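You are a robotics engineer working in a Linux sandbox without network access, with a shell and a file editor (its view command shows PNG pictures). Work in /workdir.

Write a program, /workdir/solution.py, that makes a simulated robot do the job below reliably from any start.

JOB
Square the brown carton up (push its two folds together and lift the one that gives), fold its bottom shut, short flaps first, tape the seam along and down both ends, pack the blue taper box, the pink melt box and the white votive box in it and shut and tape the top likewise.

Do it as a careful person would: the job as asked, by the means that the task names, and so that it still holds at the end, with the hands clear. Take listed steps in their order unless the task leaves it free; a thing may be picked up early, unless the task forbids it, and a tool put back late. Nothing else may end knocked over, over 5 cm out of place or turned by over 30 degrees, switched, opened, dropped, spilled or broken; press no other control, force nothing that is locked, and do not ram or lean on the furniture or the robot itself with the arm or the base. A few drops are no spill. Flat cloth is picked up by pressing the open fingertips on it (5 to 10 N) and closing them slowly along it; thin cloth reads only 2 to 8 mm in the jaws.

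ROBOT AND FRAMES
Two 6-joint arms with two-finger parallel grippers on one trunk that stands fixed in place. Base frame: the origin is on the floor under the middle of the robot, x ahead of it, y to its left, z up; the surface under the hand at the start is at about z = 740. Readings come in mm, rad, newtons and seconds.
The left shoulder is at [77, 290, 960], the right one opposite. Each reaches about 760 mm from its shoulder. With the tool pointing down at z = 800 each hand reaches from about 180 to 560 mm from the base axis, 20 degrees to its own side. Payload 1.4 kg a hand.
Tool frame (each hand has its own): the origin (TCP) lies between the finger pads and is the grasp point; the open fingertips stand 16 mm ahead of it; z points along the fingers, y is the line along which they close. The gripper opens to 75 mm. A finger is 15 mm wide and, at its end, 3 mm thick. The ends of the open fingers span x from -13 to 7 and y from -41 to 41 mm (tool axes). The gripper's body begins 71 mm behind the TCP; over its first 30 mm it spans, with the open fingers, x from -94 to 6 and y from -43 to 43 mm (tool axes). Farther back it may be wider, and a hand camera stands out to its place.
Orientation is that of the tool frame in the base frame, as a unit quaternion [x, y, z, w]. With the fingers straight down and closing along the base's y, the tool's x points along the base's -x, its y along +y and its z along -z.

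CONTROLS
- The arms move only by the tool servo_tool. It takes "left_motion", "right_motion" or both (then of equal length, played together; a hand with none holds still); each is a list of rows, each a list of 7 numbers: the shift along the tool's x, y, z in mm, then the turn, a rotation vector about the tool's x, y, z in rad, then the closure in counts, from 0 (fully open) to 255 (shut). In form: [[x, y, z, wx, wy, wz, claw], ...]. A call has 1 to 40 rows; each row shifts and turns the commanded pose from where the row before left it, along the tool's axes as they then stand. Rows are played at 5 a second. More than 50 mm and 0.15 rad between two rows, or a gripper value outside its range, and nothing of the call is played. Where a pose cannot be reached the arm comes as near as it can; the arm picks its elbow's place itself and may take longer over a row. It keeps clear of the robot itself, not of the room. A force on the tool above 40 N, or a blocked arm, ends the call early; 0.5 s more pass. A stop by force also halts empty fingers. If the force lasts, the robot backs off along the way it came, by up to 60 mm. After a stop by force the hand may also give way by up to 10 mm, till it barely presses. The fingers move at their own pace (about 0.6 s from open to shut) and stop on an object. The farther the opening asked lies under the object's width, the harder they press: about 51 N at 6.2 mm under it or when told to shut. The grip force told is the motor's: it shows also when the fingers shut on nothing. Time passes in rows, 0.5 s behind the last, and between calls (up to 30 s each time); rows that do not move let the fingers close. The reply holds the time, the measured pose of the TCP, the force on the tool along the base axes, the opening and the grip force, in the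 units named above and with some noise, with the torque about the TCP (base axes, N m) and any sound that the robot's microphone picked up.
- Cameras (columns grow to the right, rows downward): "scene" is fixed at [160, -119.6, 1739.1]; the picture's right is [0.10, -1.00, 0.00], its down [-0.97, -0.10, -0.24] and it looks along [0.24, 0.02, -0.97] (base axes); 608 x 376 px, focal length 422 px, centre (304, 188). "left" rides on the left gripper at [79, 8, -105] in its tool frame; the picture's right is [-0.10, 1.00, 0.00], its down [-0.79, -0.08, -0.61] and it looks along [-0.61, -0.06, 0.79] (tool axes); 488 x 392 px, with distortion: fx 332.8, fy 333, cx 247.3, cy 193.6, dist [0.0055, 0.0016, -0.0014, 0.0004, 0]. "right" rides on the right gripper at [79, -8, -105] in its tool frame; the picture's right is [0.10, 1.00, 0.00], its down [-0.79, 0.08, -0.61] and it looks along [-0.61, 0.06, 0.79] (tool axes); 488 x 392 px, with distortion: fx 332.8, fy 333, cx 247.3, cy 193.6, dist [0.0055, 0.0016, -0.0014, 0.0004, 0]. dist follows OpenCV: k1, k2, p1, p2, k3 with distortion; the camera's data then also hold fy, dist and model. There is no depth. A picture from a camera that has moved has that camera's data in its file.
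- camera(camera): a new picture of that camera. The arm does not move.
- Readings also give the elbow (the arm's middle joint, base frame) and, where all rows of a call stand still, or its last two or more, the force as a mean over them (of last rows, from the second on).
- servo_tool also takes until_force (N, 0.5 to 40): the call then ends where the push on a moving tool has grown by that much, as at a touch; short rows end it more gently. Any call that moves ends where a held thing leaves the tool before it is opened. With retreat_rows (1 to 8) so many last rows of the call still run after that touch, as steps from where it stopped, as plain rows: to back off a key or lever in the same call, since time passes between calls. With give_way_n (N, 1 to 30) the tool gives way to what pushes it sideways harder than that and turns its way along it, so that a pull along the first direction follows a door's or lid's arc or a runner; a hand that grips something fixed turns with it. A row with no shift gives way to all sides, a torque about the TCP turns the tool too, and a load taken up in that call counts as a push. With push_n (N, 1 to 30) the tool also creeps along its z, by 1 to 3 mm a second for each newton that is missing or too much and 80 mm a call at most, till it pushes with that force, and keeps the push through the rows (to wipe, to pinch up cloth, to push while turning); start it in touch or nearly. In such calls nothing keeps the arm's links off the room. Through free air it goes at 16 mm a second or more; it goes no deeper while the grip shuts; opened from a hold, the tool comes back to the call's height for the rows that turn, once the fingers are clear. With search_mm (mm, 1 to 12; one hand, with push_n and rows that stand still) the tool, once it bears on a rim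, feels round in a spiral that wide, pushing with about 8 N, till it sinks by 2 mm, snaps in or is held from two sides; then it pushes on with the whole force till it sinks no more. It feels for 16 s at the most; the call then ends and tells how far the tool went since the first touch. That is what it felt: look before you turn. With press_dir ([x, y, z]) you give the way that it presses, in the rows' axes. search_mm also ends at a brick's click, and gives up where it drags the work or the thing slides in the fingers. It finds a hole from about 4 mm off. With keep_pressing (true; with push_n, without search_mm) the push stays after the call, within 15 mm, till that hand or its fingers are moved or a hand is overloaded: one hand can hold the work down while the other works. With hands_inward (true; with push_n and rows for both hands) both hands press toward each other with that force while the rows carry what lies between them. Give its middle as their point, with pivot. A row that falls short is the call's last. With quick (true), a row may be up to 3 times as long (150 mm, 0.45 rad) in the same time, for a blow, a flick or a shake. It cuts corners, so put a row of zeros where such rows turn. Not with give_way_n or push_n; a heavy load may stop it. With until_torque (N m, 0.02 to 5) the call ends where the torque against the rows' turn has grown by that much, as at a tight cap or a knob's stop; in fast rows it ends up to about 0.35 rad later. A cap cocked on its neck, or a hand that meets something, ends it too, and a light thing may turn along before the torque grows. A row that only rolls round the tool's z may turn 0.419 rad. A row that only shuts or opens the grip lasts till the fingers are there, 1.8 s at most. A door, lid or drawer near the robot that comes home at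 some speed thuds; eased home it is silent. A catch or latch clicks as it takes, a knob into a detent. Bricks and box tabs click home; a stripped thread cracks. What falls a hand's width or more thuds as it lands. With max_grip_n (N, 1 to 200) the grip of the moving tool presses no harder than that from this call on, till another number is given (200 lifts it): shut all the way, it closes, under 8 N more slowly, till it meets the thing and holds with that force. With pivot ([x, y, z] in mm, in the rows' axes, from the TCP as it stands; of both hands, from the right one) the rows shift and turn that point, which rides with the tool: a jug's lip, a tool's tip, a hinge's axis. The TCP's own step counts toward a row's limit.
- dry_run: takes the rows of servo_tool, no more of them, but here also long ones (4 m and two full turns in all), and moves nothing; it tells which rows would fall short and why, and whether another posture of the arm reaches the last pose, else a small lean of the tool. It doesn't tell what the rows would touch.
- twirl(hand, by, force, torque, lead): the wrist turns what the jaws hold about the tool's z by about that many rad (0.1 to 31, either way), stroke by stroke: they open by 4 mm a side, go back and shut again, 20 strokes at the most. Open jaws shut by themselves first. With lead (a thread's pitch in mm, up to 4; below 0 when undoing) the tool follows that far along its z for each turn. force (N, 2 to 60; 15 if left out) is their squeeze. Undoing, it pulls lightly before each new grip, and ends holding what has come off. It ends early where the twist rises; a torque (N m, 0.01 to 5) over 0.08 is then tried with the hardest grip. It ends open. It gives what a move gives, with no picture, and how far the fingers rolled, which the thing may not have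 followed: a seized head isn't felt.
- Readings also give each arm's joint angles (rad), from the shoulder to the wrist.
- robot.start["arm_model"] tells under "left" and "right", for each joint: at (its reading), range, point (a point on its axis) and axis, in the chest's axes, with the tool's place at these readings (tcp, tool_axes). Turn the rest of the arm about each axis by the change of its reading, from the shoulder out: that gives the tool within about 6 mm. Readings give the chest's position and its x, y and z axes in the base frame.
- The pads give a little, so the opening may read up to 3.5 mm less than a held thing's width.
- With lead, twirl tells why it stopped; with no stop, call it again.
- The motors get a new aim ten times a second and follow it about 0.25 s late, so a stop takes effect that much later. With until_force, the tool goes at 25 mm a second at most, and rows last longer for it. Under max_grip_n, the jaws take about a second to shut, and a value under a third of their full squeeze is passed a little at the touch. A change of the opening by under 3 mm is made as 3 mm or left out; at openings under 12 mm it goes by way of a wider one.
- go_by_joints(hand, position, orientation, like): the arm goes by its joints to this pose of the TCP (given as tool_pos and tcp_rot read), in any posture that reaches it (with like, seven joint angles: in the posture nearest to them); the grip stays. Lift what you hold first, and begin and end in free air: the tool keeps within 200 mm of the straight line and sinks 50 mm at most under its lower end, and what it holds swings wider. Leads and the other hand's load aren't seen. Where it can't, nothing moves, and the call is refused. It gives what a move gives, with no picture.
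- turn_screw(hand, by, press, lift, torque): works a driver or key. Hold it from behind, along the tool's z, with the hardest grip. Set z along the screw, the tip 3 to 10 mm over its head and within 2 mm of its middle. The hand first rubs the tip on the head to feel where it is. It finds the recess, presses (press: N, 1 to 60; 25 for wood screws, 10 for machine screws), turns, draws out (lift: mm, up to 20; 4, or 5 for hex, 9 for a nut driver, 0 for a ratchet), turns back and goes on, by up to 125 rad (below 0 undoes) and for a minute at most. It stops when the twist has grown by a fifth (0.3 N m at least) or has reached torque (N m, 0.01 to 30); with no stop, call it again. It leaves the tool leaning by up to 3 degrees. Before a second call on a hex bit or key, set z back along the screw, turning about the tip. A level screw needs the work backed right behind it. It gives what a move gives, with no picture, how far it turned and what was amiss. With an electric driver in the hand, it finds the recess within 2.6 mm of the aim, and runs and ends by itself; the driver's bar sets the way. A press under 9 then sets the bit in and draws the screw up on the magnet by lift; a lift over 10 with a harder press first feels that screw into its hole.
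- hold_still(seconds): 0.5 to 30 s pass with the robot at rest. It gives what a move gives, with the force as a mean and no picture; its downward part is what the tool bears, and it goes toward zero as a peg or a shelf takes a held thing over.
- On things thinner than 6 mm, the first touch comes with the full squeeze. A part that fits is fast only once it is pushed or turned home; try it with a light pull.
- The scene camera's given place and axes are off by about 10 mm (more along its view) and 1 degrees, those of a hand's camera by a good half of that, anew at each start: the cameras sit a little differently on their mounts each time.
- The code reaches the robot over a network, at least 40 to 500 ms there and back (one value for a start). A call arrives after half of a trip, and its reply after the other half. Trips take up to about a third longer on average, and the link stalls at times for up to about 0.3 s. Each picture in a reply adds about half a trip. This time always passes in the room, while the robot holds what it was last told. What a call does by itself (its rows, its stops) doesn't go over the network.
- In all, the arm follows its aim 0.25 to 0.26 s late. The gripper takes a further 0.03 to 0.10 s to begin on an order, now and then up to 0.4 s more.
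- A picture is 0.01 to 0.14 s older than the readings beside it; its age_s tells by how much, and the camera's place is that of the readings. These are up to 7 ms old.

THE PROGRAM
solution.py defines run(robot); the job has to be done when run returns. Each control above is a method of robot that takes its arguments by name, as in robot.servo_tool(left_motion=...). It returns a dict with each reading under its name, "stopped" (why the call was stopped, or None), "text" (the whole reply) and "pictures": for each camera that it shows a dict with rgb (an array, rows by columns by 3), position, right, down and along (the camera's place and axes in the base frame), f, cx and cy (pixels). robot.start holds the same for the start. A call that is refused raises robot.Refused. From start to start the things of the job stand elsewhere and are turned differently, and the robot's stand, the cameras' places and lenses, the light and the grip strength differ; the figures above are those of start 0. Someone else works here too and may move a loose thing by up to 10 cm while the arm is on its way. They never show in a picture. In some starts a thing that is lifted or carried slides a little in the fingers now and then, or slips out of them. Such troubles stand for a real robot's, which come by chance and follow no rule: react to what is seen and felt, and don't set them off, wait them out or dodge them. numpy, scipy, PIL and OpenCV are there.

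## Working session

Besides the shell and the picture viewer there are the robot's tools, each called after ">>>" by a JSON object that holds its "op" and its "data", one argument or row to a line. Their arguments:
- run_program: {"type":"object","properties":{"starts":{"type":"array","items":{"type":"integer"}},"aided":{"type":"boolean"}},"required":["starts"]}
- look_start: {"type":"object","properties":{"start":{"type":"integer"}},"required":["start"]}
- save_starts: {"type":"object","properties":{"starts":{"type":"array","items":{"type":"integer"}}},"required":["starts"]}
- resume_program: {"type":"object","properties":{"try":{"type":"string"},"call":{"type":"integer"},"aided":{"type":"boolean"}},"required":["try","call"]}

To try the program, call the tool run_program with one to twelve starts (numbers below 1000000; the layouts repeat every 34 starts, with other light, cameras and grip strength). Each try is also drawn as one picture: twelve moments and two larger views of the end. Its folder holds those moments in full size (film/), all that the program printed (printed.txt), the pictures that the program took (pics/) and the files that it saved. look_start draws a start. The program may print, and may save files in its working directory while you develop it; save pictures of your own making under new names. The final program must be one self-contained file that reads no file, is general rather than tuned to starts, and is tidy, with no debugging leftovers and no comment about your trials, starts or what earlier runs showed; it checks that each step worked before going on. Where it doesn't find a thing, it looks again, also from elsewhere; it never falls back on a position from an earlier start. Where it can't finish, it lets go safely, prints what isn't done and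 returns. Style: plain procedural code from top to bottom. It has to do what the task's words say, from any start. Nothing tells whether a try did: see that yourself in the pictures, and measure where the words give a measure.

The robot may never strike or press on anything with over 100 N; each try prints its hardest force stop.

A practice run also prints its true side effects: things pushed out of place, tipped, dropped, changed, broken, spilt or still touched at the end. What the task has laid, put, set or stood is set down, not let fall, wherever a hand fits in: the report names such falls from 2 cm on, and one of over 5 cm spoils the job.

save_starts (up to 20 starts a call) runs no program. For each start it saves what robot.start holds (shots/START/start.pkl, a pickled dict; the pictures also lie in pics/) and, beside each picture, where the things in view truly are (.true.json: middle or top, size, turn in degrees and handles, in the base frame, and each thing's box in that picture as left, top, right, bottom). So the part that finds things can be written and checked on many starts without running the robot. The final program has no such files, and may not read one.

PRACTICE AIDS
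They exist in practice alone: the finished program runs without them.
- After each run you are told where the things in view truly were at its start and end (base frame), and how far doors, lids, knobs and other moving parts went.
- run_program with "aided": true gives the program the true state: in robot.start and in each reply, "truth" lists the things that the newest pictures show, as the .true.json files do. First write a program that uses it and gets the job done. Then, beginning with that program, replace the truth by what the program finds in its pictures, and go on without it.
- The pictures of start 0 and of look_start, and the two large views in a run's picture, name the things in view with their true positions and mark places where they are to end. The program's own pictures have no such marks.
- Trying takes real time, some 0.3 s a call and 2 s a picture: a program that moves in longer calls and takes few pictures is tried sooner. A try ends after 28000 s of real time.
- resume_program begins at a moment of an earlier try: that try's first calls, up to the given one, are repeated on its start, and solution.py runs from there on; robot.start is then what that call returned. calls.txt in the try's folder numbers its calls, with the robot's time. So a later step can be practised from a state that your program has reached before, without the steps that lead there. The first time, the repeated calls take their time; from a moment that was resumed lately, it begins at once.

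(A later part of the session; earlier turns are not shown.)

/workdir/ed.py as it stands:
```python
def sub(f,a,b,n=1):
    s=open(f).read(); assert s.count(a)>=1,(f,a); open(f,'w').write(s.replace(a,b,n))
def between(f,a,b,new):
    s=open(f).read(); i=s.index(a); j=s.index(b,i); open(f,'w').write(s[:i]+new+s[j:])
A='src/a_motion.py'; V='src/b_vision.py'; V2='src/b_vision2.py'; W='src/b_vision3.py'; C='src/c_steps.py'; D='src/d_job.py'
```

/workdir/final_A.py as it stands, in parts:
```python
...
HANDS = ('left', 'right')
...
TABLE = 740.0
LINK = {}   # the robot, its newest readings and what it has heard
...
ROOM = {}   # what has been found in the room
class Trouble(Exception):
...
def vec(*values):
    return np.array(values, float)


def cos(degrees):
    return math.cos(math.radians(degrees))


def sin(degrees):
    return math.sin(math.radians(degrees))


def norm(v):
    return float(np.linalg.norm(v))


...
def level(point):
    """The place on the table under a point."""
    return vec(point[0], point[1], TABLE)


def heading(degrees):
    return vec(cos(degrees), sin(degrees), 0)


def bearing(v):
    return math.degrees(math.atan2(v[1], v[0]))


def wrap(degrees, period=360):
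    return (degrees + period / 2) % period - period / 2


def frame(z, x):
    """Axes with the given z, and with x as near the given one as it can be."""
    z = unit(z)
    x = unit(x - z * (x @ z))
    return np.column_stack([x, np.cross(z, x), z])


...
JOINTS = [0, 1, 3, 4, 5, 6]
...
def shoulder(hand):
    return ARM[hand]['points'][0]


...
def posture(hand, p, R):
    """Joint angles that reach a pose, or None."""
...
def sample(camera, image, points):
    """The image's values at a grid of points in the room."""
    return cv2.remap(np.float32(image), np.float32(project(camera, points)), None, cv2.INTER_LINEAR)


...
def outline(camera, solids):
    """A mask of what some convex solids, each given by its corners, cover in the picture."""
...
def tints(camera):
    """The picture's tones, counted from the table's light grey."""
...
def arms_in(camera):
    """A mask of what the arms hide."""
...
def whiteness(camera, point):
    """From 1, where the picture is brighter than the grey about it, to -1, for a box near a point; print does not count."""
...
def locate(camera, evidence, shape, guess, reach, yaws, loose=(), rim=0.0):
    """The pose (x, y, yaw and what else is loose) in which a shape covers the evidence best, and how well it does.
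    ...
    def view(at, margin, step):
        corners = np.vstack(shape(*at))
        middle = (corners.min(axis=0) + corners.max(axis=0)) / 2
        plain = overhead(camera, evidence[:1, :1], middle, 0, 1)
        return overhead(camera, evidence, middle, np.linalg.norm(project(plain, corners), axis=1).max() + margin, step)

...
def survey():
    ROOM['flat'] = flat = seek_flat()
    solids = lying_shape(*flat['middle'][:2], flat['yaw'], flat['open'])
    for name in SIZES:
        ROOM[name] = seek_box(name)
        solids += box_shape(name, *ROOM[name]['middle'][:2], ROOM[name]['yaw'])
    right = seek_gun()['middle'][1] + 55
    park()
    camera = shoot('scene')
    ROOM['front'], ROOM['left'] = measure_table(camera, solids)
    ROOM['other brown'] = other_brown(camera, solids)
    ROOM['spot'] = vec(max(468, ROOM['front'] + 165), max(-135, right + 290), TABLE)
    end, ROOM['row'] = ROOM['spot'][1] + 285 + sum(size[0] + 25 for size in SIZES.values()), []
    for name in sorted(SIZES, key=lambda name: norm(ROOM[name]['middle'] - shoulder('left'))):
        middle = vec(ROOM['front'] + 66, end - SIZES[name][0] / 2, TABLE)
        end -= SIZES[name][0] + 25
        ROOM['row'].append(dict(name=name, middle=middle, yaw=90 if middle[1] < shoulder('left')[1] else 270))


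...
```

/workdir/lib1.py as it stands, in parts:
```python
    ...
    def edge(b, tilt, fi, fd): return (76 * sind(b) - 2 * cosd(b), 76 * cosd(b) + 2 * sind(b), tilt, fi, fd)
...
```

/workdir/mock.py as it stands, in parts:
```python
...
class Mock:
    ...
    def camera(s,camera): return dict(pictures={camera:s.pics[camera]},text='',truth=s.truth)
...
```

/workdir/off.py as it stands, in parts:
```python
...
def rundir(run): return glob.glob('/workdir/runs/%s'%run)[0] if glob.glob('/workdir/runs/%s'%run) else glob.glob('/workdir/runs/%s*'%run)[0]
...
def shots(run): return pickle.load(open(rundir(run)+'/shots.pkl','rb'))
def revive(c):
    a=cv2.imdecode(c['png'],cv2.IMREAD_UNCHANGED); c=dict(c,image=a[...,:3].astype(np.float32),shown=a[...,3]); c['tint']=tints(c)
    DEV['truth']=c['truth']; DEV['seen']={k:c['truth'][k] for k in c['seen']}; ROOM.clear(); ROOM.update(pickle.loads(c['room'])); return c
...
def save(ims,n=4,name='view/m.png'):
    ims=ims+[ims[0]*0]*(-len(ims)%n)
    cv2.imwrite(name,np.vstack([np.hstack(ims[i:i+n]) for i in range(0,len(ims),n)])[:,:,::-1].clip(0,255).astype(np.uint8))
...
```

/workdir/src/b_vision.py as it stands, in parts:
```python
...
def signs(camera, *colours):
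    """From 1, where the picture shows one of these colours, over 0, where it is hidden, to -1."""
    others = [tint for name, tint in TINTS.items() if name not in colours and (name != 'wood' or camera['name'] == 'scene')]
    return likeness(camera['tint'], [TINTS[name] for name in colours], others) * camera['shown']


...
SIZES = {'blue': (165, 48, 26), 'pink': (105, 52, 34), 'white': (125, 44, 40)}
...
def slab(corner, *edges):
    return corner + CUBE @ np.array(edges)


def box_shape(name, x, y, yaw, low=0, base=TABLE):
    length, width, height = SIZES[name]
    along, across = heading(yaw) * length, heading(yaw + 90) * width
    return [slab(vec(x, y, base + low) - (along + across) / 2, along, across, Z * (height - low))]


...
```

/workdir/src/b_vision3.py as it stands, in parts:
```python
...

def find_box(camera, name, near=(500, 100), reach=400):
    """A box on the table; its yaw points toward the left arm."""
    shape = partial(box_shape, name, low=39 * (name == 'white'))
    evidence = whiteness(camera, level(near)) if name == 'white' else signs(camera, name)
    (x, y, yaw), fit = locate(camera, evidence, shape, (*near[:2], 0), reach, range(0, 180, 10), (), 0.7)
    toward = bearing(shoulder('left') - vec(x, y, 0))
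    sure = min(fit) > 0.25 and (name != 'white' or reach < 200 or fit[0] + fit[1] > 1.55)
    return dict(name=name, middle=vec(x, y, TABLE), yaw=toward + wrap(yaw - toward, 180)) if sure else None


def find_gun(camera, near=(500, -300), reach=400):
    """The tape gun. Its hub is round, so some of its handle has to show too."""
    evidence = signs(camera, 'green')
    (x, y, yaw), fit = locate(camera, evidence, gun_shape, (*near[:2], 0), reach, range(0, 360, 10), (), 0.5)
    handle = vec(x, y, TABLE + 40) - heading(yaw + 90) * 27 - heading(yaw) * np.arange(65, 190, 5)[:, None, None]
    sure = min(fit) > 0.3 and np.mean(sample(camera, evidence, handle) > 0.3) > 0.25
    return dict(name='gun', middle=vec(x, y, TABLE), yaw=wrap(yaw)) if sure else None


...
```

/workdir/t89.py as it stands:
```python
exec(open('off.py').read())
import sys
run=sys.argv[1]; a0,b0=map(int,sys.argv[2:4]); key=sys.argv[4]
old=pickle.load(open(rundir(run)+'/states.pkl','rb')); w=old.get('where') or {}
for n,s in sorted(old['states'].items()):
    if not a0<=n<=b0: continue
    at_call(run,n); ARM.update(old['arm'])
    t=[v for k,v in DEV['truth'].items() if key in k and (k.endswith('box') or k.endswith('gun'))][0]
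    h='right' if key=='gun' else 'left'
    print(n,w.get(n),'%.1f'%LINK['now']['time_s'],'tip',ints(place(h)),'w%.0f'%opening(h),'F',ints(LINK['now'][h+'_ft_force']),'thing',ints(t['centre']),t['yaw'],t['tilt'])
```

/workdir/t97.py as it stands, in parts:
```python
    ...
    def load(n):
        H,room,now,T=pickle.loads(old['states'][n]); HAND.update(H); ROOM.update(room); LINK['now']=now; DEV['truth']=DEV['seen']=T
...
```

```bash
cd /workdir; cat src/b_vision.py
```

```text
# ---------------------------------------------------------------- pictures

def shoot(name):
    """A new picture with its camera's data."""
    view = call('camera', camera=name)['pictures'][name]
    image = np.asarray(view['rgb'], np.float32)
    lens = np.array([[view['f'], 0, view['cx']], [0, view.get('fy', view['f']), view['cy']], [0, 0, 1]])
    if any(view.get('dist', ())):
        image = cv2.undistort(image, lens, vec(*view['dist']))
    given = vec(*view['position']), np.column_stack([view['right'], view['down'], view['along']])
    camera = dict(name=name, image=image, lens=lens, given=given, reading=reading(name) if name in HANDS else None)
    camera = placed(camera, ARM[name]['errors'] if name in HANDS else ROOM.get('scene errors', EXACT))
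    camera['tint'] = tints(camera)
    return dict(camera, shown=1 - arms_in(camera))


def placed(camera, errors):
    """The camera where it truly is, with these errors of its mount and of its arm."""
    spot, axes = camera['given']
    shift, turn = errors[-6:-3], matrix(np.radians(errors[-3:]))
    if camera['name'] not in HANDS:
        return dict(camera, place=spot + shift, axes=turn @ axes)
    q, p, R = camera['reading']
    true_p, true_R = corrected(camera['name'], q, p, R, errors)
    return dict(camera, place=true_p + true_R @ (R.T @ (spot - p) + shift), axes=true_R @ turn @ R.T @ axes)


def project(camera, points):
    rays = (np.asarray(points, float) - camera['place']) @ camera['axes'] @ camera['lens'].T
    return rays[..., :2] / np.maximum(rays[..., 2:], 1)


def sample(camera, image, points):
    """The image's values at a grid of points in the room."""
    return cv2.remap(np.float32(image), np.float32(project(camera, points)), None, cv2.INTER_LINEAR)


def overhead(camera, image, middle, half, step):
    """The camera turned to look straight down on a square about a point, with `step` mm to a pixel."""
    size, axes = int(2 * half / step) + 1, np.diag([1.0, -1.0, -1.0])
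    ray = (middle - camera['place']) @ axes
    lens = np.array([[ray[2], 0, half - ray[0]], [0, ray[2], half - ray[1]], [0, 0, step]]) / step
    warp = lens @ axes @ camera['axes'] @ np.linalg.inv(camera['lens'])
    return dict(place=camera['place'], axes=axes, lens=lens, image=cv2.warpPerspective(image, warp, (size, size)))


def outline(camera, solids):
    """A mask of what some convex solids, each given by its corners, cover in the picture."""
    mask = np.zeros(camera['image'].shape[:2], np.uint8)
    for corners in solids:
        pixels = np.clip(project(camera, corners) * 16, -1e5, 1e5).round().astype(np.int32)
        cv2.fillConvexPoly(mask, cv2.convexHull(pixels), 1, shift=4)
    return mask


def widened(mask, pixels):
    return cv2.dilate(mask, cv2.getStructuringElement(cv2.MORPH_ELLIPSE, (2 * pixels + 1,) * 2))


def tones(rgb):
    """Logarithms of brightness, of red over green and of blue over green."""
    red, green, blue = np.moveaxis(np.log(rgb + 4), -1, 0)
    return np.stack([np.log(rgb.mean(axis=-1) + 4), red - green, blue - green], axis=-1)


def tints(camera):
    """The picture's tones, counted from the table's light grey."""
    values = tones(overhead(camera, camera['image'], vec(500, 0, TABLE), 560, 8)['image']).reshape(-1, 3)
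    values = values[(values[:, 0] > 4.2) & (np.abs(values[:, 1:]) < 0.2).all(axis=1)]
    grey = np.median(values, axis=0) if len(values) else vec(5, 0, 0)
    for width in (0.08, 0.05, 0.04, 0.04):
        weights = np.exp(-(((values - grey) / (6 * width, width, width)) ** 2).sum(axis=1))
        grey = (weights @ values + 1e-6 * grey) / (weights.sum() + 1e-6)
    return (tones(camera['image']) - grey).astype(np.float32)


TINTS = dict(card=(-0.4, 0.22, -0.33), blue=(-0.55, -0.41, 0.46), pink=(0.05, 0.38, 0.11), green=(-0.65, -0.47, -0.33),
             orange=(-0.45, 0.41, -0.72), wood=(0.1, 0.14, -0.3), dark=(-1.3, 0, 0), table=(0, 0, 0))


def likeness(tint, wanted, others):
    """From 1, where the picture has one of the wanted tints, to -1, where it has one of the others."""
    def away(choices):
        return np.min([np.linalg.norm((tint - np.float32(c)) * np.float32([0.25, 1, 1]), axis=-1) for c in choices], axis=0)
    return np.clip((away(others) - away(wanted)) / 0.15, -1, 1)


def arms_in(camera):
    """A mask of what the arms hide."""
    masks = {hand: np.zeros(camera['image'].shape[:2], np.uint8) for hand in HANDS}
    for hand in HANDS:
        middles, radii = balls(hand, joints(hand), opening(hand))
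        for middle, radius in zip(middles, radii):
            depth = (middle - camera['place']) @ camera['axes'][:, 2]
            if depth > radius:
                pixel = np.clip(project(camera, middle), -1e4, 1e4).astype(int).tolist()
                cv2.circle(masks[hand], pixel, int(camera['lens'][0, 0] * (radius + 8) / depth), 1, -1)
    if camera['name'] in HANDS:
        tint = cv2.blur(camera['tint'], (3, 3))
        dark = (np.linalg.norm(tint[..., 1:], axis=-1) < 0.16) & (tint[..., 0] < -0.55)
        masks[camera['name']] &= widened(cv2.erode(np.uint8(dark), np.ones((5, 5))), 5)
    return masks['left'] | masks['right']


def whiteness(camera, point):
    """From 1, where the picture is brighter than the grey about it, to -1, for a box near a point; print does not count."""
    scale = camera['lens'][0, 0] / norm(point - camera['place'])
    bright, colour = camera['tint'][..., 0], cv2.blur(np.linalg.norm(camera['tint'][..., 1:], axis=-1), (3, 3))
    bright = cv2.morphologyEx(cv2.GaussianBlur(bright, (3, 3), 0), cv2.MORPH_CLOSE, np.ones((int(4 * scale) * 2 + 3,) * 2))
    around, window = -0.5, (int(170 * scale),) * 2
    for _ in range(4):
        grey = np.float32((colour < 0.12) & (bright > around - 0.22))
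        around = cv2.blur(bright * grey, window) / (cv2.blur(grey, window) + 1e-3)
    return np.clip(np.minimum((bright - around - 0.04) / 0.07, (0.19 - colour) / 0.05), -1, 1) * camera['shown']


def signs(camera, *colours):
    """From 1, where the picture shows one of these colours, over 0, where it is hidden, to -1."""
    others = [tint for name, tint in TINTS.items() if name not in colours and (name != 'wood' or camera['name'] == 'scene')]
    return likeness(camera['tint'], [TINTS[name] for name in colours], others) * camera['shown']


def cardboard(camera):
    """Signs of the carton and its tape; in the scene camera's picture, other brown things do not count."""
    return signs(camera, 'card', 'orange') * (1 - ROOM.get('other brown', 0) * (camera['name'] == 'scene'))


def locate(camera, evidence, shape, guess, reach, yaws, loose=(), rim=0.0):
    """The pose (x, y, yaw and what else is loose) in which a shape covers the evidence best, and how well it does.

    It is sought within `reach` of the guess, in the given turns from it; `rim` weighs a clear margin round it.
    """
    def view(at, margin, step):
        corners = np.vstack(shape(*at))
        middle = (corners.min(axis=0) + corners.max(axis=0)) / 2
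        plain = overhead(camera, evidence[:1, :1], middle, 0, 1)
        return overhead(camera, evidence, middle, np.linalg.norm(project(plain, corners), axis=1).max() + margin, step)

    def pattern(top, at, step):
        inside = outline(top, shape(*at))
        return inside * np.float32(1 + rim) - rim * widened(inside, round(12 / step)) if rim else inside

    guess = vec(*guess)
    wide, narrow, best = view(guess, reach + 16, 4), view(guess, 16, 4), (-np.inf, guess)
    for yaw in yaws:
        at = guess + np.eye(len(guess))[2] * yaw
        scores = cv2.matchTemplate(wide['image'], np.float32(pattern(narrow, at, 4)), cv2.TM_CCORR)
        _, score, _, spot = cv2.minMaxLoc(scores)
        at[:2] += (spot + narrow['lens'][:2, 2] - wide['lens'][:2, 2]) * (4, -4)
        best = max(best, (score, at), key=lambda pair: pair[0])

    def fitness(at):
        strain = sum(((value - usual) / give) ** 2 for value, usual, give in zip(at[3:], guess[3:], loose))
        return cv2.mean(top['image'] * pattern(top, at, step))[0] * top['image'].size * step ** 2 - 100 * strain

    at = best[1]
    for step, strides in ((2, (8, 4, 2)), (0.8, (1, 0.5))):
        top = view(at, 30, step)
        score = fitness(at)
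        for stride in strides:
            for _ in range(12):
                before, first = score, at
                for change in [*np.diag(vec(1, 1, 0.6, *[1] * len(loose)) * stride), None]:
                    change = at - first if change is None else change
                    for trial in (at + change, at - change):
                        if (value := fitness(trial)) > score:
                            at, score = trial, value
                            break
                if score == before:
                    break
    inside = outline(top, shape(*at))
    border, margin = (widened(part, 15) - widened(part, 4) for part in (1 - inside, inside))
    return at, (cv2.mean(top['image'], border)[0], -cv2.mean(top['image'], margin)[0], score * (1000 / step / top['lens'][0, 0]) ** 2)


# ---------------------------------------------------------------- the shapes of things

LENGTH, WIDTH, DEPTH, FLAP, BOARD = 210.0, 150.0, 101.0, 75.0, 3.5
SIZES = {'blue': (165, 48, 26), 'pink': (105, 52, 34), 'white': (125, 44, 40)}
CUBE = np.array([(a, b, c) for a in (0, 1) for b in (0, 1) for c in (0, 1)], float)


def slab(corner, *edges):
    return corner + CUBE @ np.array(edges)


def box_shape(name, x, y, yaw, low=0, base=TABLE):
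    length, width, height = SIZES[name]
    along, across = heading(yaw) * length, heading(yaw + 90) * width
    return [slab(vec(x, y, base + low) - (along + across) / 2, along, across, Z * (height - low))]


def lying_shape(x, y, yaw, angle):
    """The carton on its side, opened by an angle; x and y are its middle when it is flat."""
    right, ahead = heading(yaw), heading(yaw + 90)
    fold, rise = vec(x, y, TABLE + BOARD) - right * (LENGTH + WIDTH) / 2, right * cos(angle) + Z * sin(angle)
    out, long, short = Z * cos(angle) - right * sin(angle), ahead * (DEPTH + 2 * FLAP), ahead * (DEPTH + 2 * FLAP - 2 * BOARD)
    return [slab(fold - long / 2, right * LENGTH, long, -Z * BOARD),
            slab(fold - long / 2 + rise * WIDTH, right * LENGTH, long, Z * BOARD),
            slab(fold - short / 2, rise * WIDTH, short, out * BOARD),
            slab(fold - short / 2 + right * LENGTH, rise * WIDTH, short, -out * BOARD)]


def standing_shape(rim, x, y, yaw, shear, *bends):
    """The carton's walls and upper flaps; these are bent in by their angles: near end, far end, near side, far side."""
    along, across, solids = heading(yaw), heading(yaw + 90 + shear), []
    for bend, (out, side) in zip(bends, ((along * LENGTH, across * WIDTH), (-along * LENGTH, across * WIDTH),
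                                         (across * WIDTH, along * LENGTH), (-across * WIDTH, along * LENGTH))):
        high = rim - TABLE - BOARD * (norm(side) < norm(out))
        normal, foot = unit(out - side * (side @ out) / (side @ side)), vec(x, y, TABLE) + (out - side) / 2
        solids += [slab(foot - unit(side) * 2, side + unit(side) * 4, Z * high, normal * BOARD),
                   slab(foot + Z * high + unit(side) * 3, side - unit(side) * 6, (Z * cos(bend) - normal * sin(bend)) * FLAP,
                        (normal * cos(bend) + Z * sin(bend)) * BOARD)]
    if rim < TABLE + DEPTH + FLAP / 2:
        solids.append(slab(vec(x, y, TABLE) - (along * LENGTH + across * WIDTH) / 2, along * LENGTH, across * WIDTH, Z))
    return solids


def height_of(carton):
    return carton['rim'] + BOARD + FLAP * cos(min(carton['bends']))


def gun_shape(x, y, yaw):
    """The tape gun's green hub and handle; x and y are the middle of the hub."""
    along, across = heading(yaw), heading(yaw + 90)
    hub = [vec(x, y, TABLE + 56) + heading(turn) * 37 for turn in range(0, 360, 15)]
    return [np.array(hub), slab(vec(x, y, TABLE + 12) - along * 191 - across * 38, along * 130, across * 22, Z * 34)]
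```

```bash
cd /workdir; python - <<'P'
from PIL import Image
import glob
d='runs/102_start200/pics/'
fs=[d+x for x in ('461_left.png','463_left.png','465_left.png','480_left.png','482_scene.png')]
W=Image.new('RGB',(488*3,392*2))
for i,f in enumerate(fs): W.paste(Image.open(f),((i%3)*488,(i//3)*392))
W.save('/tmp/v.png')
P
ls runs/102_start200/pics | grep png | tail -32 | tr '\n' ' '; cat runs/102_start200/pics/480_left.json; cat off.py | head -30
```

```text
377_scene.png 378_scene.png 379_scene.png 391_scene.png 409_scene.png 410_scene.png 419_scene.png 421_left.png 423_left.png 436_scene.png 438_left.png 440_left.png 442_left.png 444_left.png 446_left.png 459_scene.png 461_left.png 463_left.png 465_left.png 467_scene.png 478_scene.png 480_left.png 482_scene.png 493_scene.png 495_left.png 497_scene.png 508_scene.png 510_left.png 512_scene.png 523_scene.png 525_right.png 537_scene.png {"position": [313.9, 374.2, 986.2], "right": [0.996, -0.0875, 0.0182], "down": [-0.0792, -0.7688, 0.6346], "along": [-0.0415, -0.6335, -0.7726], "f": 332.8, "cx": 247.3, "cy": 193.6, "fy": 333.0, "dist": [0.0055, 0.0016, -0.0014, 0.0004, 0], "model": "radial", "age_s": 0.021}"""offline use of the sources"""
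import pickle,glob,os

for f in sorted(glob.glob('/workdir/src/[a-d]_*.py'))+['/workdir/src/dev.py','/workdir/src/dev2.py']: exec(open(f).read())
class Rb:
    start=pickle.load(open('/workdir/shots/18/start.pkl','rb')); Refused=KeyError
    def go_by_joints(**k): return dict(text='')
begin(Rb)
def states(run): return pickle.load(open(glob.glob('/workdir/runs/%s*'%run)[0]+'/states.pkl','rb'))['states']
def at_call(run,n):
    st=states(run); H,room,now,DEV['truth']=pickle.loads(st[max(k for k in st if k<=n)]); DEV['seen']=DEV['truth']
    HAND.update(H); ROOM.update(room); LINK['now']=now
say=print
def rundir(run): return glob.glob('/workdir/runs/%s'%run)[0] if glob.glob('/workdir/runs/%s'%run) else glob.glob('/workdir/runs/%s*'%run)[0]
def states(run): return pickle.load(open(rundir(run)+'/states.pkl','rb'))['states']
def shots(run): return pickle.load(open(rundir(run)+'/shots.pkl','rb'))
def revive(c):
    a=cv2.imdecode(c['png'],cv2.IMREAD_UNCHANGED); c=dict(c,image=a[...,:3].astype(np.float32),shown=a[...,3]); c['tint']=tints(c)
    DEV['truth']=c['truth']; DEV['seen']={k:c['truth'][k] for k in c['seen']}; ROOM.clear(); ROOM.update(pickle.loads(c['room'])); return c
def shot(run,n): return revive(min(shots(run),key=lambda c:abs(c['n']-n)))
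def crop(c,centre,solids=(),half=260,size=400,ev=None):
    im=c['image'].copy() if ev is None else np.dstack([(ev+1)*127]*3).astype(np.float32)
    u=project(c,centre); r=half*c['lens'][0,0]/((centre-c['place'])@c['axes'][:,2]); k=size/(2*r)
    M=np.array([[k,0,size/2-k*u[0]],[0,k,size/2-k*u[1]]]); im=cv2.warpAffine(im,M,(size,size),flags=cv2.INTER_CUBIC)
    c2=dict(c,image=im,lens=np.vstack([M,[0,0,1]])@c['lens'])
    for s,col in zip(solids,((255,0,0),(0,255,0),(0,0,255))):
        m=outline(c2,s); im[(m-cv2.erode(m,np.ones((3,3))))>0]=col
    return im
def save(ims,n=4,name='view/m.png'):
    ims=ims+[ims[0]*0]*(-len(ims)%n)
```

View /tmp/v.png

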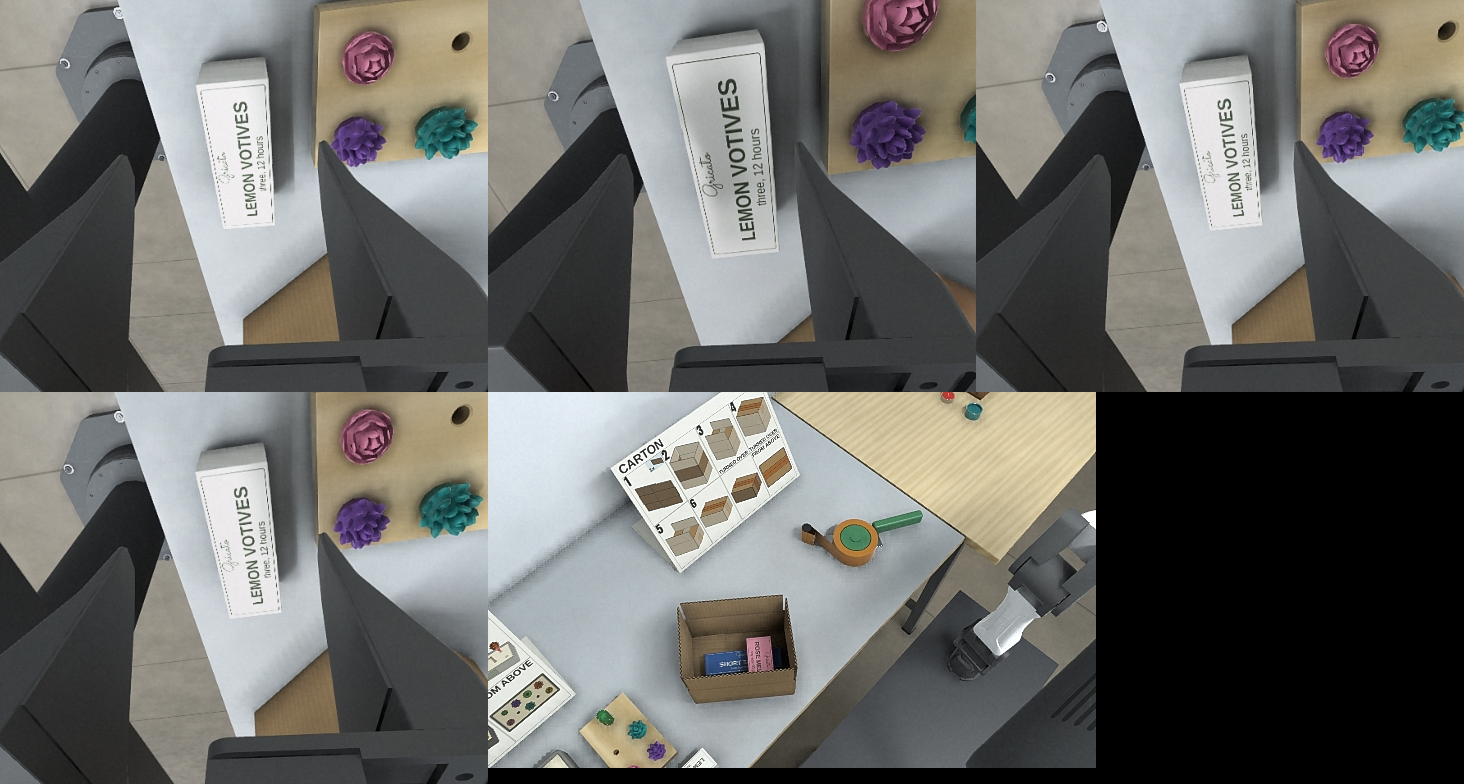

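```bash
cd /workdir; cat > off2.py <<'E'
exec(open('off.py').read())
import json
from PIL import Image
def pic(run,name,gap=75,tool=None):
    f=rundir(run)+'/pics/'+name; view=json.load(open(f+'.json')) if os.path.exists(f+'.json') else json.load(open(sorted(glob.glob(rundir(run)+'/pics/*_scene.json'))[0]))
    hand=name.split('_')[1]; image=np.asarray(Image.open(f+'.png').convert('RGB'),np.float32)
    lens=np.array([[view['f'],0,view['cx']],[0,view.get('fy',view['f']),view['cy']],[0,0,1]])
    if any(view.get('dist',())): image=cv2.undistort(image,lens,vec(*view['dist']))
    place_,axes=vec(*view['position']),np.column_stack([view['right'],view['down'],view['along']])
    c=dict(name=hand,image=image,lens=lens,place=place_,axes=axes); c['tint']=tints(c)
    now=dict(LINK['now'])
    for h in HANDS:
        out=heading(90 if h=='left' else -100); q=posture(h,level(shoulder(h))+out*290+Z*300,frame(out*sin(20)-Z*cos(20),-out))
        if h==hand:
            s=1 if h=='left' else -1
            M=np.column_stack([(-0.1*s,1,0),(-0.79,-0.08*s,-0.61),(-0.61,-0.06*s,0.79)]); U,_,Vt=np.linalg.svd(axes@M.T); R=U@Vt; p=place_-R@vec(79,8*s,-105); q=posture(h,p,R)
        j=np.zeros(7); j[JOINTS]=q; now[h+'_joint angles']=j.tolist(); now[h+'_gripper_width']=gap
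    LINK['now']=now; c['shown']=1-arms_in(c); return c
E
cat > t100.py <<'E'
exec(open('off2.py').read())
ims=[]
for n,g in (('461_left',75),('463_left',66),('465_left',75),('480_left',75),('482_scene',75)):
    c=pic('102_start200',n,g); near=vec(314,231,740); reach=110 if 'left' in n else 400
    if reach>200: near=vec(500,100,740)
    ev=whiteness(c,near); shape=partial(box_shape,'white',low=39)
    at,fit=locate(c,ev,shape,(*near[:2],0),reach,range(0,180,10),(),0.7); print(n,at.round(),np.round(fit,2))
    im=np.dstack([(ev+1)*127]*3); m=outline(c,shape(*at)); im[(m-cv2.erode(m,np.ones((3,3))))>0]=(255,0,0); ims.append(cv2.resize(im,(400,320)))
    print('  box',sample(c,c['tint'][...,0],vec(314,231,780)+np.mgrid[-15:16:5,-50:51:10,0:1].T[0]).max().round(2),'table',np.median(sample(c,c['tint'][...,0],vec(275,231,740)+np.mgrid[-5:6:5,-50:51:10,0:1].T[0])).round(2))
Image.fromarray(np.hstack(ims).astype(np.uint8)).save('/tmp/v.png')
E
python t100.py; ls runs/102_start200/pics | head -8;  cat runs/102_start200/pics/482_scene.json; cat runs/102_start202/pics/$(ls runs/102_start202/pics | grep scene.json | head -1)
```

```text
461_left [304. 237.  93.] [     0.9      0.6 168565.9]
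  box 1.23 table 1.13
463_left [278. 152.  94.] [    0.1     0.6 97884.1]
  box 0.12 table 0.04
465_left [303. 238.  94.] [     0.8      0.6 146448.1]
  box 0.39 table 0.27
480_left [303. 238.  93.] [     0.8      0.6 152014. ]
  box 1.21 table 1.11
482_scene [ 712. -218.   91.] [   0.7    0.6 4957.4]
  box 0.33 table 0.0
000_left.json
000_left.png
000_right.json
000_right.png
000_scene.json
000_scene.png
005_scene.json
005_scene.png
{"position": [92.7, 184.4, 1844.4], "right": [-0.7119, -0.7023, 0.0], "down": [-0.6216, 0.6302, -0.4652], "along": [0.3267, -0.3312, -0.8852], "f": 516.5, "cx": 304.0, "cy": 188.0, "age_s": 0.113}{"position": [271.0, 27.9, 1827.8], "right": [0.18, -0.9837, 0.0], "down": [-0.9635, -0.1763, -0.2015], "along": [0.1982, 0.0363, -0.9795], "f": 508.0, "cx": 304.0, "cy": 188.0, "age_s": 0.063}
```

View /tmp/v.png

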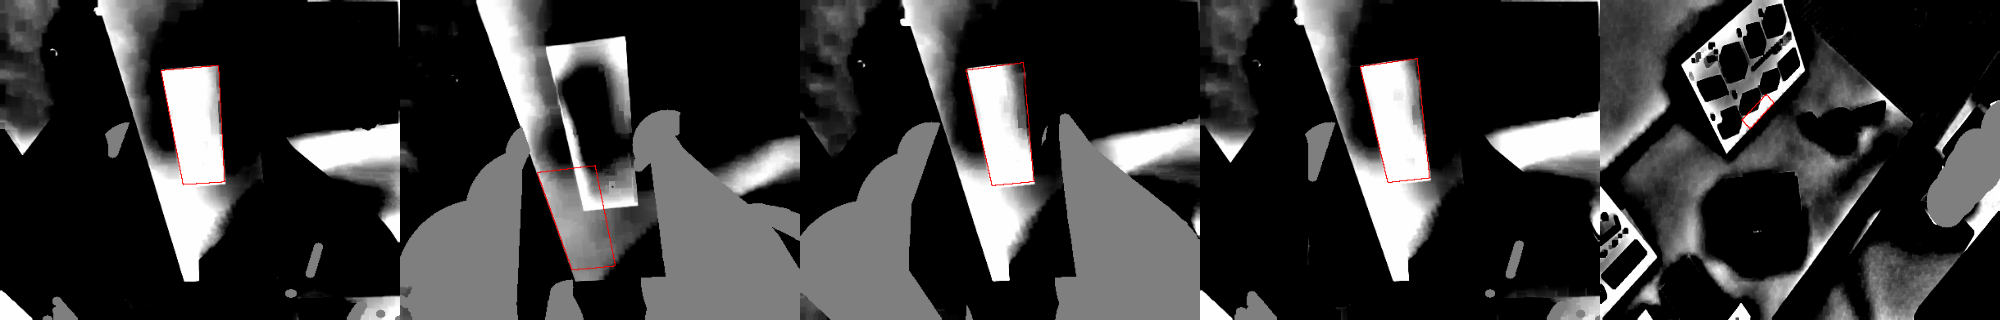

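```bash
cd /workdir; python - <<'P'
from PIL import Image
import glob,os
for r,lo in (('201',0),('206',0)):
    print(r,' '.join(os.path.basename(f)[:-4] for f in sorted(glob.glob('runs/102_start%s/pics/*_left.png'%r))))
P
```

```text
201 000_left 010_left 012_left 015_left 018_left 020_left 023_left 053_left 056_left 068_left 070_left 092_left 094_left 097_left 099_left 409_left 411_left 426_left 428_left 434_left 438_left 440_left 444_left 446_left 450_left 452_left 454_left 460_left 464_left 466_left 468_left 474_left 478_left 482_left 486_left 488_left 490_left 496_left 503_left 507_left 511_left 515_left 519_left 523_left 527_left 531_left 535_left 539_left 543_left 547_left 554_left 558_left 562_left 566_left 570_left 574_left 578_left 582_left 586_left 590_left 594_left 598_left 605_left 609_left 613_left 617_left 621_left 625_left 629_left 633_left 637_left 641_left 645_left 649_left
206 000_left 017_left 019_left 022_left 024_left 027_left 029_left 062_left 065_left 067_left 069_left 075_left 078_left 089_left 091_left 112_left 134_left 136_left 441_left 443_left 455_left 457_left 463_left 465_left 467_left 473_left 475_left 477_left 490_left 492_left 498_left 500_left 506_left 508_left 520_left 522_left 528_left 530_left
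```

```bash
cd /workdir; python - <<'P'
from PIL import Image,ImageDraw
L=[('201',n) for n in (68,70,409,411,426,428,434,438)]+[('206',n) for n in (441,443,455,457,463,465,467,473,475,477,490,492,498,500,506,508)]
W=Image.new('RGB',(244*8,196*3))
for i,(r,n) in enumerate(L):
    im=Image.open('runs/102_start%s/pics/%03d_left.png'%(r,n)).resize((244,196)); ImageDraw.Draw(im).text((3,3),'%s %d'%(r,n),fill=(255,0,0)); W.paste(im,((i%8)*244,(i//8)*196))
W.save('/tmp/v.png')
P
cat runs/102_start206/calls.txt | sed -n 405,440p | tr '\n' ';'
```

```text
405 1060.3 s servo_tool;406 1062.8 s servo_tool;407 1065.2 s servo_tool;408 1066.1 s go_by_joints;409 1067.0 s go_by_joints;410 1068.9 s servo_tool;411 1070.2 s servo_tool;412 1072.3 s servo_tool;413 1075.0 s servo_tool;414 1075.1 s camera;415 1080.8 s servo_tool;416 1081.0 s camera;417 1084.2 s servo_tool;418 1084.4 s camera;419 1086.4 s servo_tool;420 1090.9 s servo_tool;421 1092.6 s servo_tool;422 1094.3 s servo_tool;423 1096.8 s servo_tool;424 1096.9 s camera;425 1099.5 s servo_tool;426 1099.7 s camera;427 1102.8 s servo_tool;428 1102.9 s camera;429 1104.8 s servo_tool;430 1109.3 s servo_tool;431 1111.3 s servo_tool;432 1113.0 s servo_tool;433 1115.6 s servo_tool;434 1115.7 s camera;435 1118.1 s servo_tool;436 1118.3 s camera;437 1121.6 s servo_tool;438 1121.8 s camera;439 1123.6 s servo_tool;440 1126.0 s servo_tool;
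```

View /tmp/v.png

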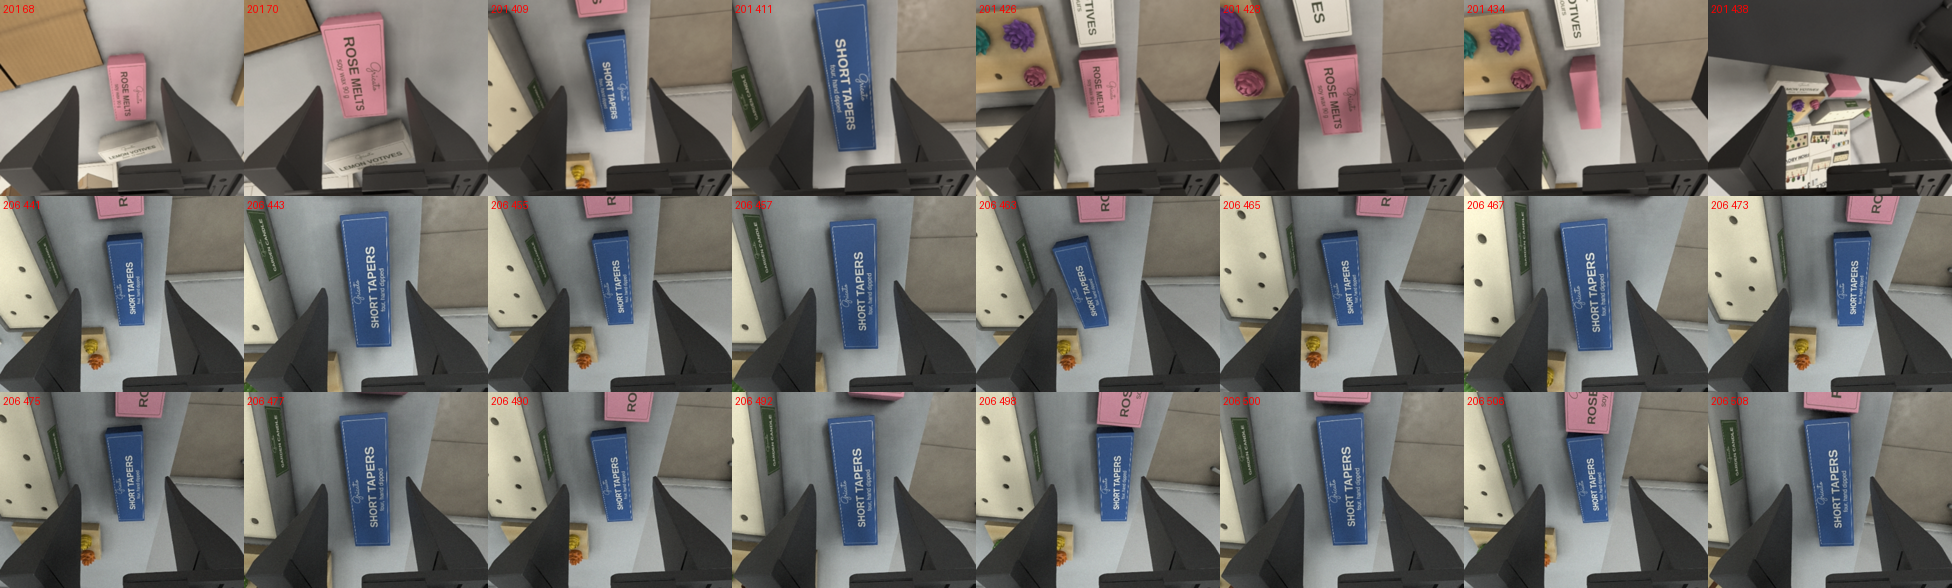

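```bash
cd /workdir; sed -n 1,60p src/b_vision2.py; grep -n "box_shape\|SIZES" src/dev*.py src/b_vision2.py t89.py | cut -c1-200
```

```text
# ---------------------------------------------------------------- calibration

EYE, GAZE = vec(79, 0, -105), unit(vec(-0.49, 0, 0.88))   # a hand's camera, and a line just over its fingertips
APEX = vec(5, 0, 15)                                      # the end of the shut fingers as that camera sees it
ARM_SPREAD = vec(1.2, 0.8, 0.8, 3.5, 2.5, 1.3, 20, 20, 20, 3.5, 3.5, 3.5, 0.5, 0.5, 0.5)
SCENE_SPREAD = vec(7, 7, 12, 0.8, 0.8, 0.7)


def viewpoint(hand, target, distance, lean, turn):
    """A posture in which the hand's camera looks at a point, leaning by a vector and with its top toward a bearing."""
    R = frame(lean - Z, heading(turn)) @ frame(GAZE, X).T
    return best_posture(hand, target, R, EYE + GAZE * distance, (7, 7, 7), 8)


def viewpoints(hand, target, count):
    """Free postures, as unlike each other as may be, in which the hand's camera looks at a point."""
    out, found = bearing(target - shoulder(hand)), []
    for distance, side, turn in product((300, 420, 540), range(-120, 121, 30), (-110, -40, 40, 110)):
        if distance > 500 and len(found) > 3 * count:
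            break
        q = viewpoint(hand, target, distance, heading(out + side) * distance / 520, out + 180 + turn)
        p, R, points, _ = forward(hand, q)
        aimed = unit(target - p - R @ EYE) @ R @ GAZE > cos(10)
        if aimed and p[0] < 540 and p[2] > TABLE + 100 and points[3][0] > 150 and q[2] > 0.55 and q[1] > -0.5 and clearance(hand, q, 0) > 50:
            found.append(q)
    chosen = found[:1]
    while len(chosen) < min(count, len(found)):
        chosen.append(max(found, key=lambda q: min(norm((q - other) * (2, 1, 1, 1, 1.5, 0.6)) for other in chosen)))
    return sorted(chosen, key=lambda q: q[5])


def find_apex(cameras):
    """The pixel where the shut fingers end, from pictures of one hand's camera before changing backgrounds."""
    _, p, R = cameras[0]['reading']
    u, v = project(placed(cameras[0], EXACT), p + R @ APEX).astype(int)
    bright = np.percentile([camera['image'].mean(axis=2) for camera in cameras], 70, axis=0)
    window = cv2.GaussianBlur(bright, (3, 3), 0)[v - 40:v + 50, u - 50:u + 50]
    dark = window < (np.percentile(window[-15:], 8) + np.percentile(window[:15], 20)) / 2
    labels = cv2.connectedComponents(np.uint8(dark))[1]
    rows, columns = np.nonzero(labels == np.bincount(labels[-5:][dark[-5:]], minlength=1).argmax())
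    return vec(columns[rows < rows.min() + 8].mean() + u - 50, rows.min() + v - 40)


def find_edges(camera, evidence, solids, reach):
    """Points of the solids' outline, its normals there and the pixels where the evidence shows that edge cleanly."""
    covered, points, normals = outline(camera, solids), [], []
    for corners in solids:
        pixels = project(camera, corners)
        hull = cv2.convexHull(np.float32(pixels), returnPoints=False).ravel()
        for a, b in zip(hull, np.roll(hull, -1)):
            count = int(norm(corners[b] - corners[a]) / 12)
            for share in (np.arange(count) + 1) / (count + 1):
                points.append(corners[a] + (corners[b] - corners[a]) * share)
                normals.append(unit(pixels[b] - pixels[a])[::-1] * (1, -1))
    points, normals, offsets = np.array(points), np.array(normals), np.arange(-reach, reach + 0.1, 0.5)
    lines = np.float32(project(camera, points)[:, None] + normals[:, None] * offsets[:, None])
    profiles = cv2.remap(evidence, lines, None, cv2.INTER_LINEAR)
    outer = ~cv2.remap(covered, lines, None, cv2.INTER_NEAREST)[:, len(offsets) // 2 + 4].astype(bool)
```

```bash
cd /workdir; rm -rf old/src_102; cp -r src old/src_102; python - <<'P'
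exec(open('ed.py').read())
print(A,V,V2,W,C,D)
V1='src/b_vision.py'; VB='src/b_vision2.py'; VC='src/b_vision3.py'
sub(V1,'''    values = values[(values[:, 0] > 4.2) & (np.abs(values[:, 1:]) < 0.2).all(axis=1)]
    grey = np.median(values, axis=0) if len(values) else vec(5, 0, 0)
''','''    values = values[(values[:, 0] > 4.2) & (np.abs(values[:, 1:]) < 0.2).all(axis=1)]
    grey = np.median(values[values[:, 0] > np.percentile(values[:, 0], 97) - 0.7], axis=0) if len(values) else vec(5, 0, 0)
''')
sub(V1,'''def whiteness(camera, point):''','''def over_table(camera):
    """A mask of where the picture shows what lies behind the table's front edge."""
    v, u = np.indices(camera['image'].shape[:2])
    rays = np.dstack([u, v, np.ones_like(u)]) @ (camera['axes'] @ np.linalg.inv(camera['lens'])).T
    return rays[..., 0] * (camera['place'][2] - TABLE) > rays[..., 2] * (camera['place'][0] - ROOM.get('front', 0) - 8)


def whiteness(camera, point):''')
sub(V1,'''    around, window = -0.5, (int(170 * scale),) * 2
    for _ in range(4):
        grey = np.float32((colour < 0.12) & (bright > around - 0.22))
''','''    around, window, plain = -0.5, (int(170 * scale),) * 2, (colour < 0.12) & over_table(camera)
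    for _ in range(4):
        grey = np.float32(plain & (bright > around - 0.22))
''')
sub(V1,'''(0.19 - colour) / 0.05), -1, 1) * camera['shown']''','''(0.19 - colour) / 0.05), -1, 1) * camera['shown']''')
sub(V1,'''def box_shape(name, x, y, yaw, low=0, base=TABLE):
    length, width, height = SIZES[name]
    along, across = heading(yaw) * length, heading(yaw + 90) * width
    return [slab(vec(x, y, base + low) - (along + across) / 2, along, across, Z * (height - low))]
''','''def box_shape(size, x, y, yaw, lid=False):
    """A box on the table, or only its lid."""
    length, width, height = size
    along, across = heading(yaw) * length, heading(yaw + 90) * width
    return [slab(vec(x, y, TABLE + height) - (along + across) / 2, along, across, -Z * (1 if lid else height))]
''')
between(VC,'def find_box(','def find_gun(','''def find_box(camera, name, near=(500, 100), reach=400):
    """A box on the table, flat or on its side; its yaw points toward the left arm."""
    length, width, height = SIZES[name]
    evidence = whiteness(camera, level(near)) if name == 'white' else signs(camera, name)
    for size in ((length, width, height), (length, height, width)):
        shape = partial(box_shape, size, lid=name == 'white')
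        (x, y, yaw), fit = locate(camera, evidence, shape, (*near[:2], 0), reach, range(0, 180, 10), (), 0.7)
        if min(fit) > 0.25 and (name != 'white' or reach < 200 or fit[0] + fit[1] > 1.55):
            toward = bearing(shoulder('left') - vec(x, y, 0))
            return dict(name=name, middle=vec(x, y, TABLE), yaw=toward + wrap(yaw - toward, 180))
    return None


''')
sub(D,"solids += box_shape(name, *ROOM","solids += box_shape(SIZES[name], *ROOM")
P
git diff 2>/dev/null | head -0; grep -n "def find_box" -A16 src/b_vision3.py; cat ed.py
cat > t101.py <<'E'
import sys
SRC=sys.argv[1]
exec(open('off.py').read().replace('/workdir/src/[a-d]','/workdir/'+SRC+'/[a-d]'))
from multiprocessing import Pool
def one(run):
    out=[]
    for c0 in shots(run):
        if c0['name']=='right': continue
        names=[k for k in c0['seen'] if k.endswith(' box')]
        if not names: continue
        c=None
        for k in names:
            t=c0['truth'][k]; m=vec(*t['middle']); name=k.split()[0]
            if abs(m[2]-TABLE-SIZES[name][2]/2)>3: continue
            if c0['name']=='scene' and not (30<c0['n']<62 and name=='white'): continue
            if c0['name']=='left':
                if c0['n']<35: continue
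                tip=c0['place']+c0['axes'][:,2]*(c0['place'][2]-TABLE)/-c0['axes'][2,2]
                if norm((tip-m)[:2])>75: continue
            c=c or revive(c0)
            f=find_box(c,name,m+vec(6,-5,0),110) if c['name']=='left' else find_box(c,name)
            kind=c['name']+(' close' if c['name']=='left' and c['place'][2]<TABLE+m[2]-TABLE+185 else '')
            out.append((run,c0['n'],name,kind,None if f is None else round(norm((f['middle']-m)[:2]),1)))
    return out
runs=[os.path.basename(r) for r in sorted(glob.glob('runs/100_*')+glob.glob('runs/099_*'))]
with Pool(os.cpu_count()) as p: R=sum(p.map(one,runs),[])
import collections
S=collections.defaultdict(list)
for r in R: S[r[2],r[3]].append(r[4])
for k,v in sorted(S.items()):
    g=[x for x in v if x is not None]; print(k,len(v),'none',len(v)-len(g),'>12:',sum(x>12 for x in g),'median',np.median(g).round(1),'p90',np.percentile(g,90).round(1))
print([r for r in R if 'close' not in r[3] and (r[4] is None or r[4]>12)])
E
nproc; time python t101.py old/src_102; time python t101.py src; python t100.py 2>&1 | tail -3
```

```text
src/a_motion.py src/b_vision.py src/b_vision2.py src/b_vision3.py src/c_steps.py src/d_job.py
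25:def find_box(camera, name, near=(500, 100), reach=400):
26-    """A box on the table, flat or on its side; its yaw points toward the left arm."""
27-    length, width, height = SIZES[name]
28-    evidence = whiteness(camera, level(near)) if name == 'white' else signs(camera, name)
29-    for size in ((length, width, height), (length, height, width)):
30-        shape = partial(box_shape, size, lid=name == 'white')
31-        (x, y, yaw), fit = locate(camera, evidence, shape, (*near[:2], 0), reach, range(0, 180, 10), (), 0.7)
32-        if min(fit) > 0.25 and (name != 'white' or reach < 200 or fit[0] + fit[1] > 1.55):
33-            toward = bearing(shoulder('left') - vec(x, y, 0))
34-            return dict(name=name, middle=vec(x, y, TABLE), yaw=toward + wrap(yaw - toward, 180))
35-    return None
36-
37-
38-def find_gun(camera, near=(500, -300), reach=400):
39-    """The tape gun. Its hub is round, so some of its handle has to show too."""
40-    evidence = signs(camera, 'green')
41-    (x, y, yaw), fit = locate(camera, evidence, gun_shape, (*near[:2], 0), reach, range(0, 360, 10), (), 0.5)
def sub(f,a,b,n=1):
    s=open(f).read(); assert s.count(a)>=1,(f,a); open(f,'w').write(s.replace(a,b,n))
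def between(f,a,b,new):
    s=open(f).read(); i=s.index(a); j=s.index(b,i); open(f,'w').write(s[:i]+new+s[j:])
A='src/a_motion.py'; V='src/b_vision.py'; V2='src/b_vision2.py'; W='src/b_vision3.py'; C='src/c_steps.py'; D='src/d_job.py'
2
  File "<string>", line 153, in locate
  File "<string>", line 143, in view
TypeError: box_shape() got an unexpected keyword argument 'low'multiprocessing.pool.RemoteTraceback: 
"""
Traceback (most recent call last):
  File "/workdir/t101.py", line 13, in one
    t=c0['truth'][k]; m=vec(*t['middle']); name=k.split()[0]
                             ~^^^^^^^^^^
KeyError: 'middle'
"""

The above exception was the direct cause of the following exception:

Traceback (most recent call last):
  File "/workdir/t101.py", line 26, in <module>
    with Pool(os.cpu_count()) as p: R=sum(p.map(one,runs),[])
                                          ~~~~~^^^^^^^^^^
KeyError: 'middle'

real	0m1.310s
user	0m0.868s
sys	0m0.661s
multiprocessing.pool.RemoteTraceback: 
"""
Traceback (most recent call last):
  File "/workdir/t101.py", line 13, in one
    t=c0['truth'][k]; m=vec(*t['middle']); name=k.split()[0]
                             ~^^^^^^^^^^
KeyError: 'middle'
"""

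The above exception was the direct cause of the following exception:

Traceback (most recent call last):
  File "/workdir/t101.py", line 26, in <module>
    with Pool(os.cpu_count()) as p: R=sum(p.map(one,runs),[])
                                          ~~~~~^^^^^^^^^^
KeyError: 'middle'

real	0m0.815s
user	0m0.815s
sys	0m0.369s
```

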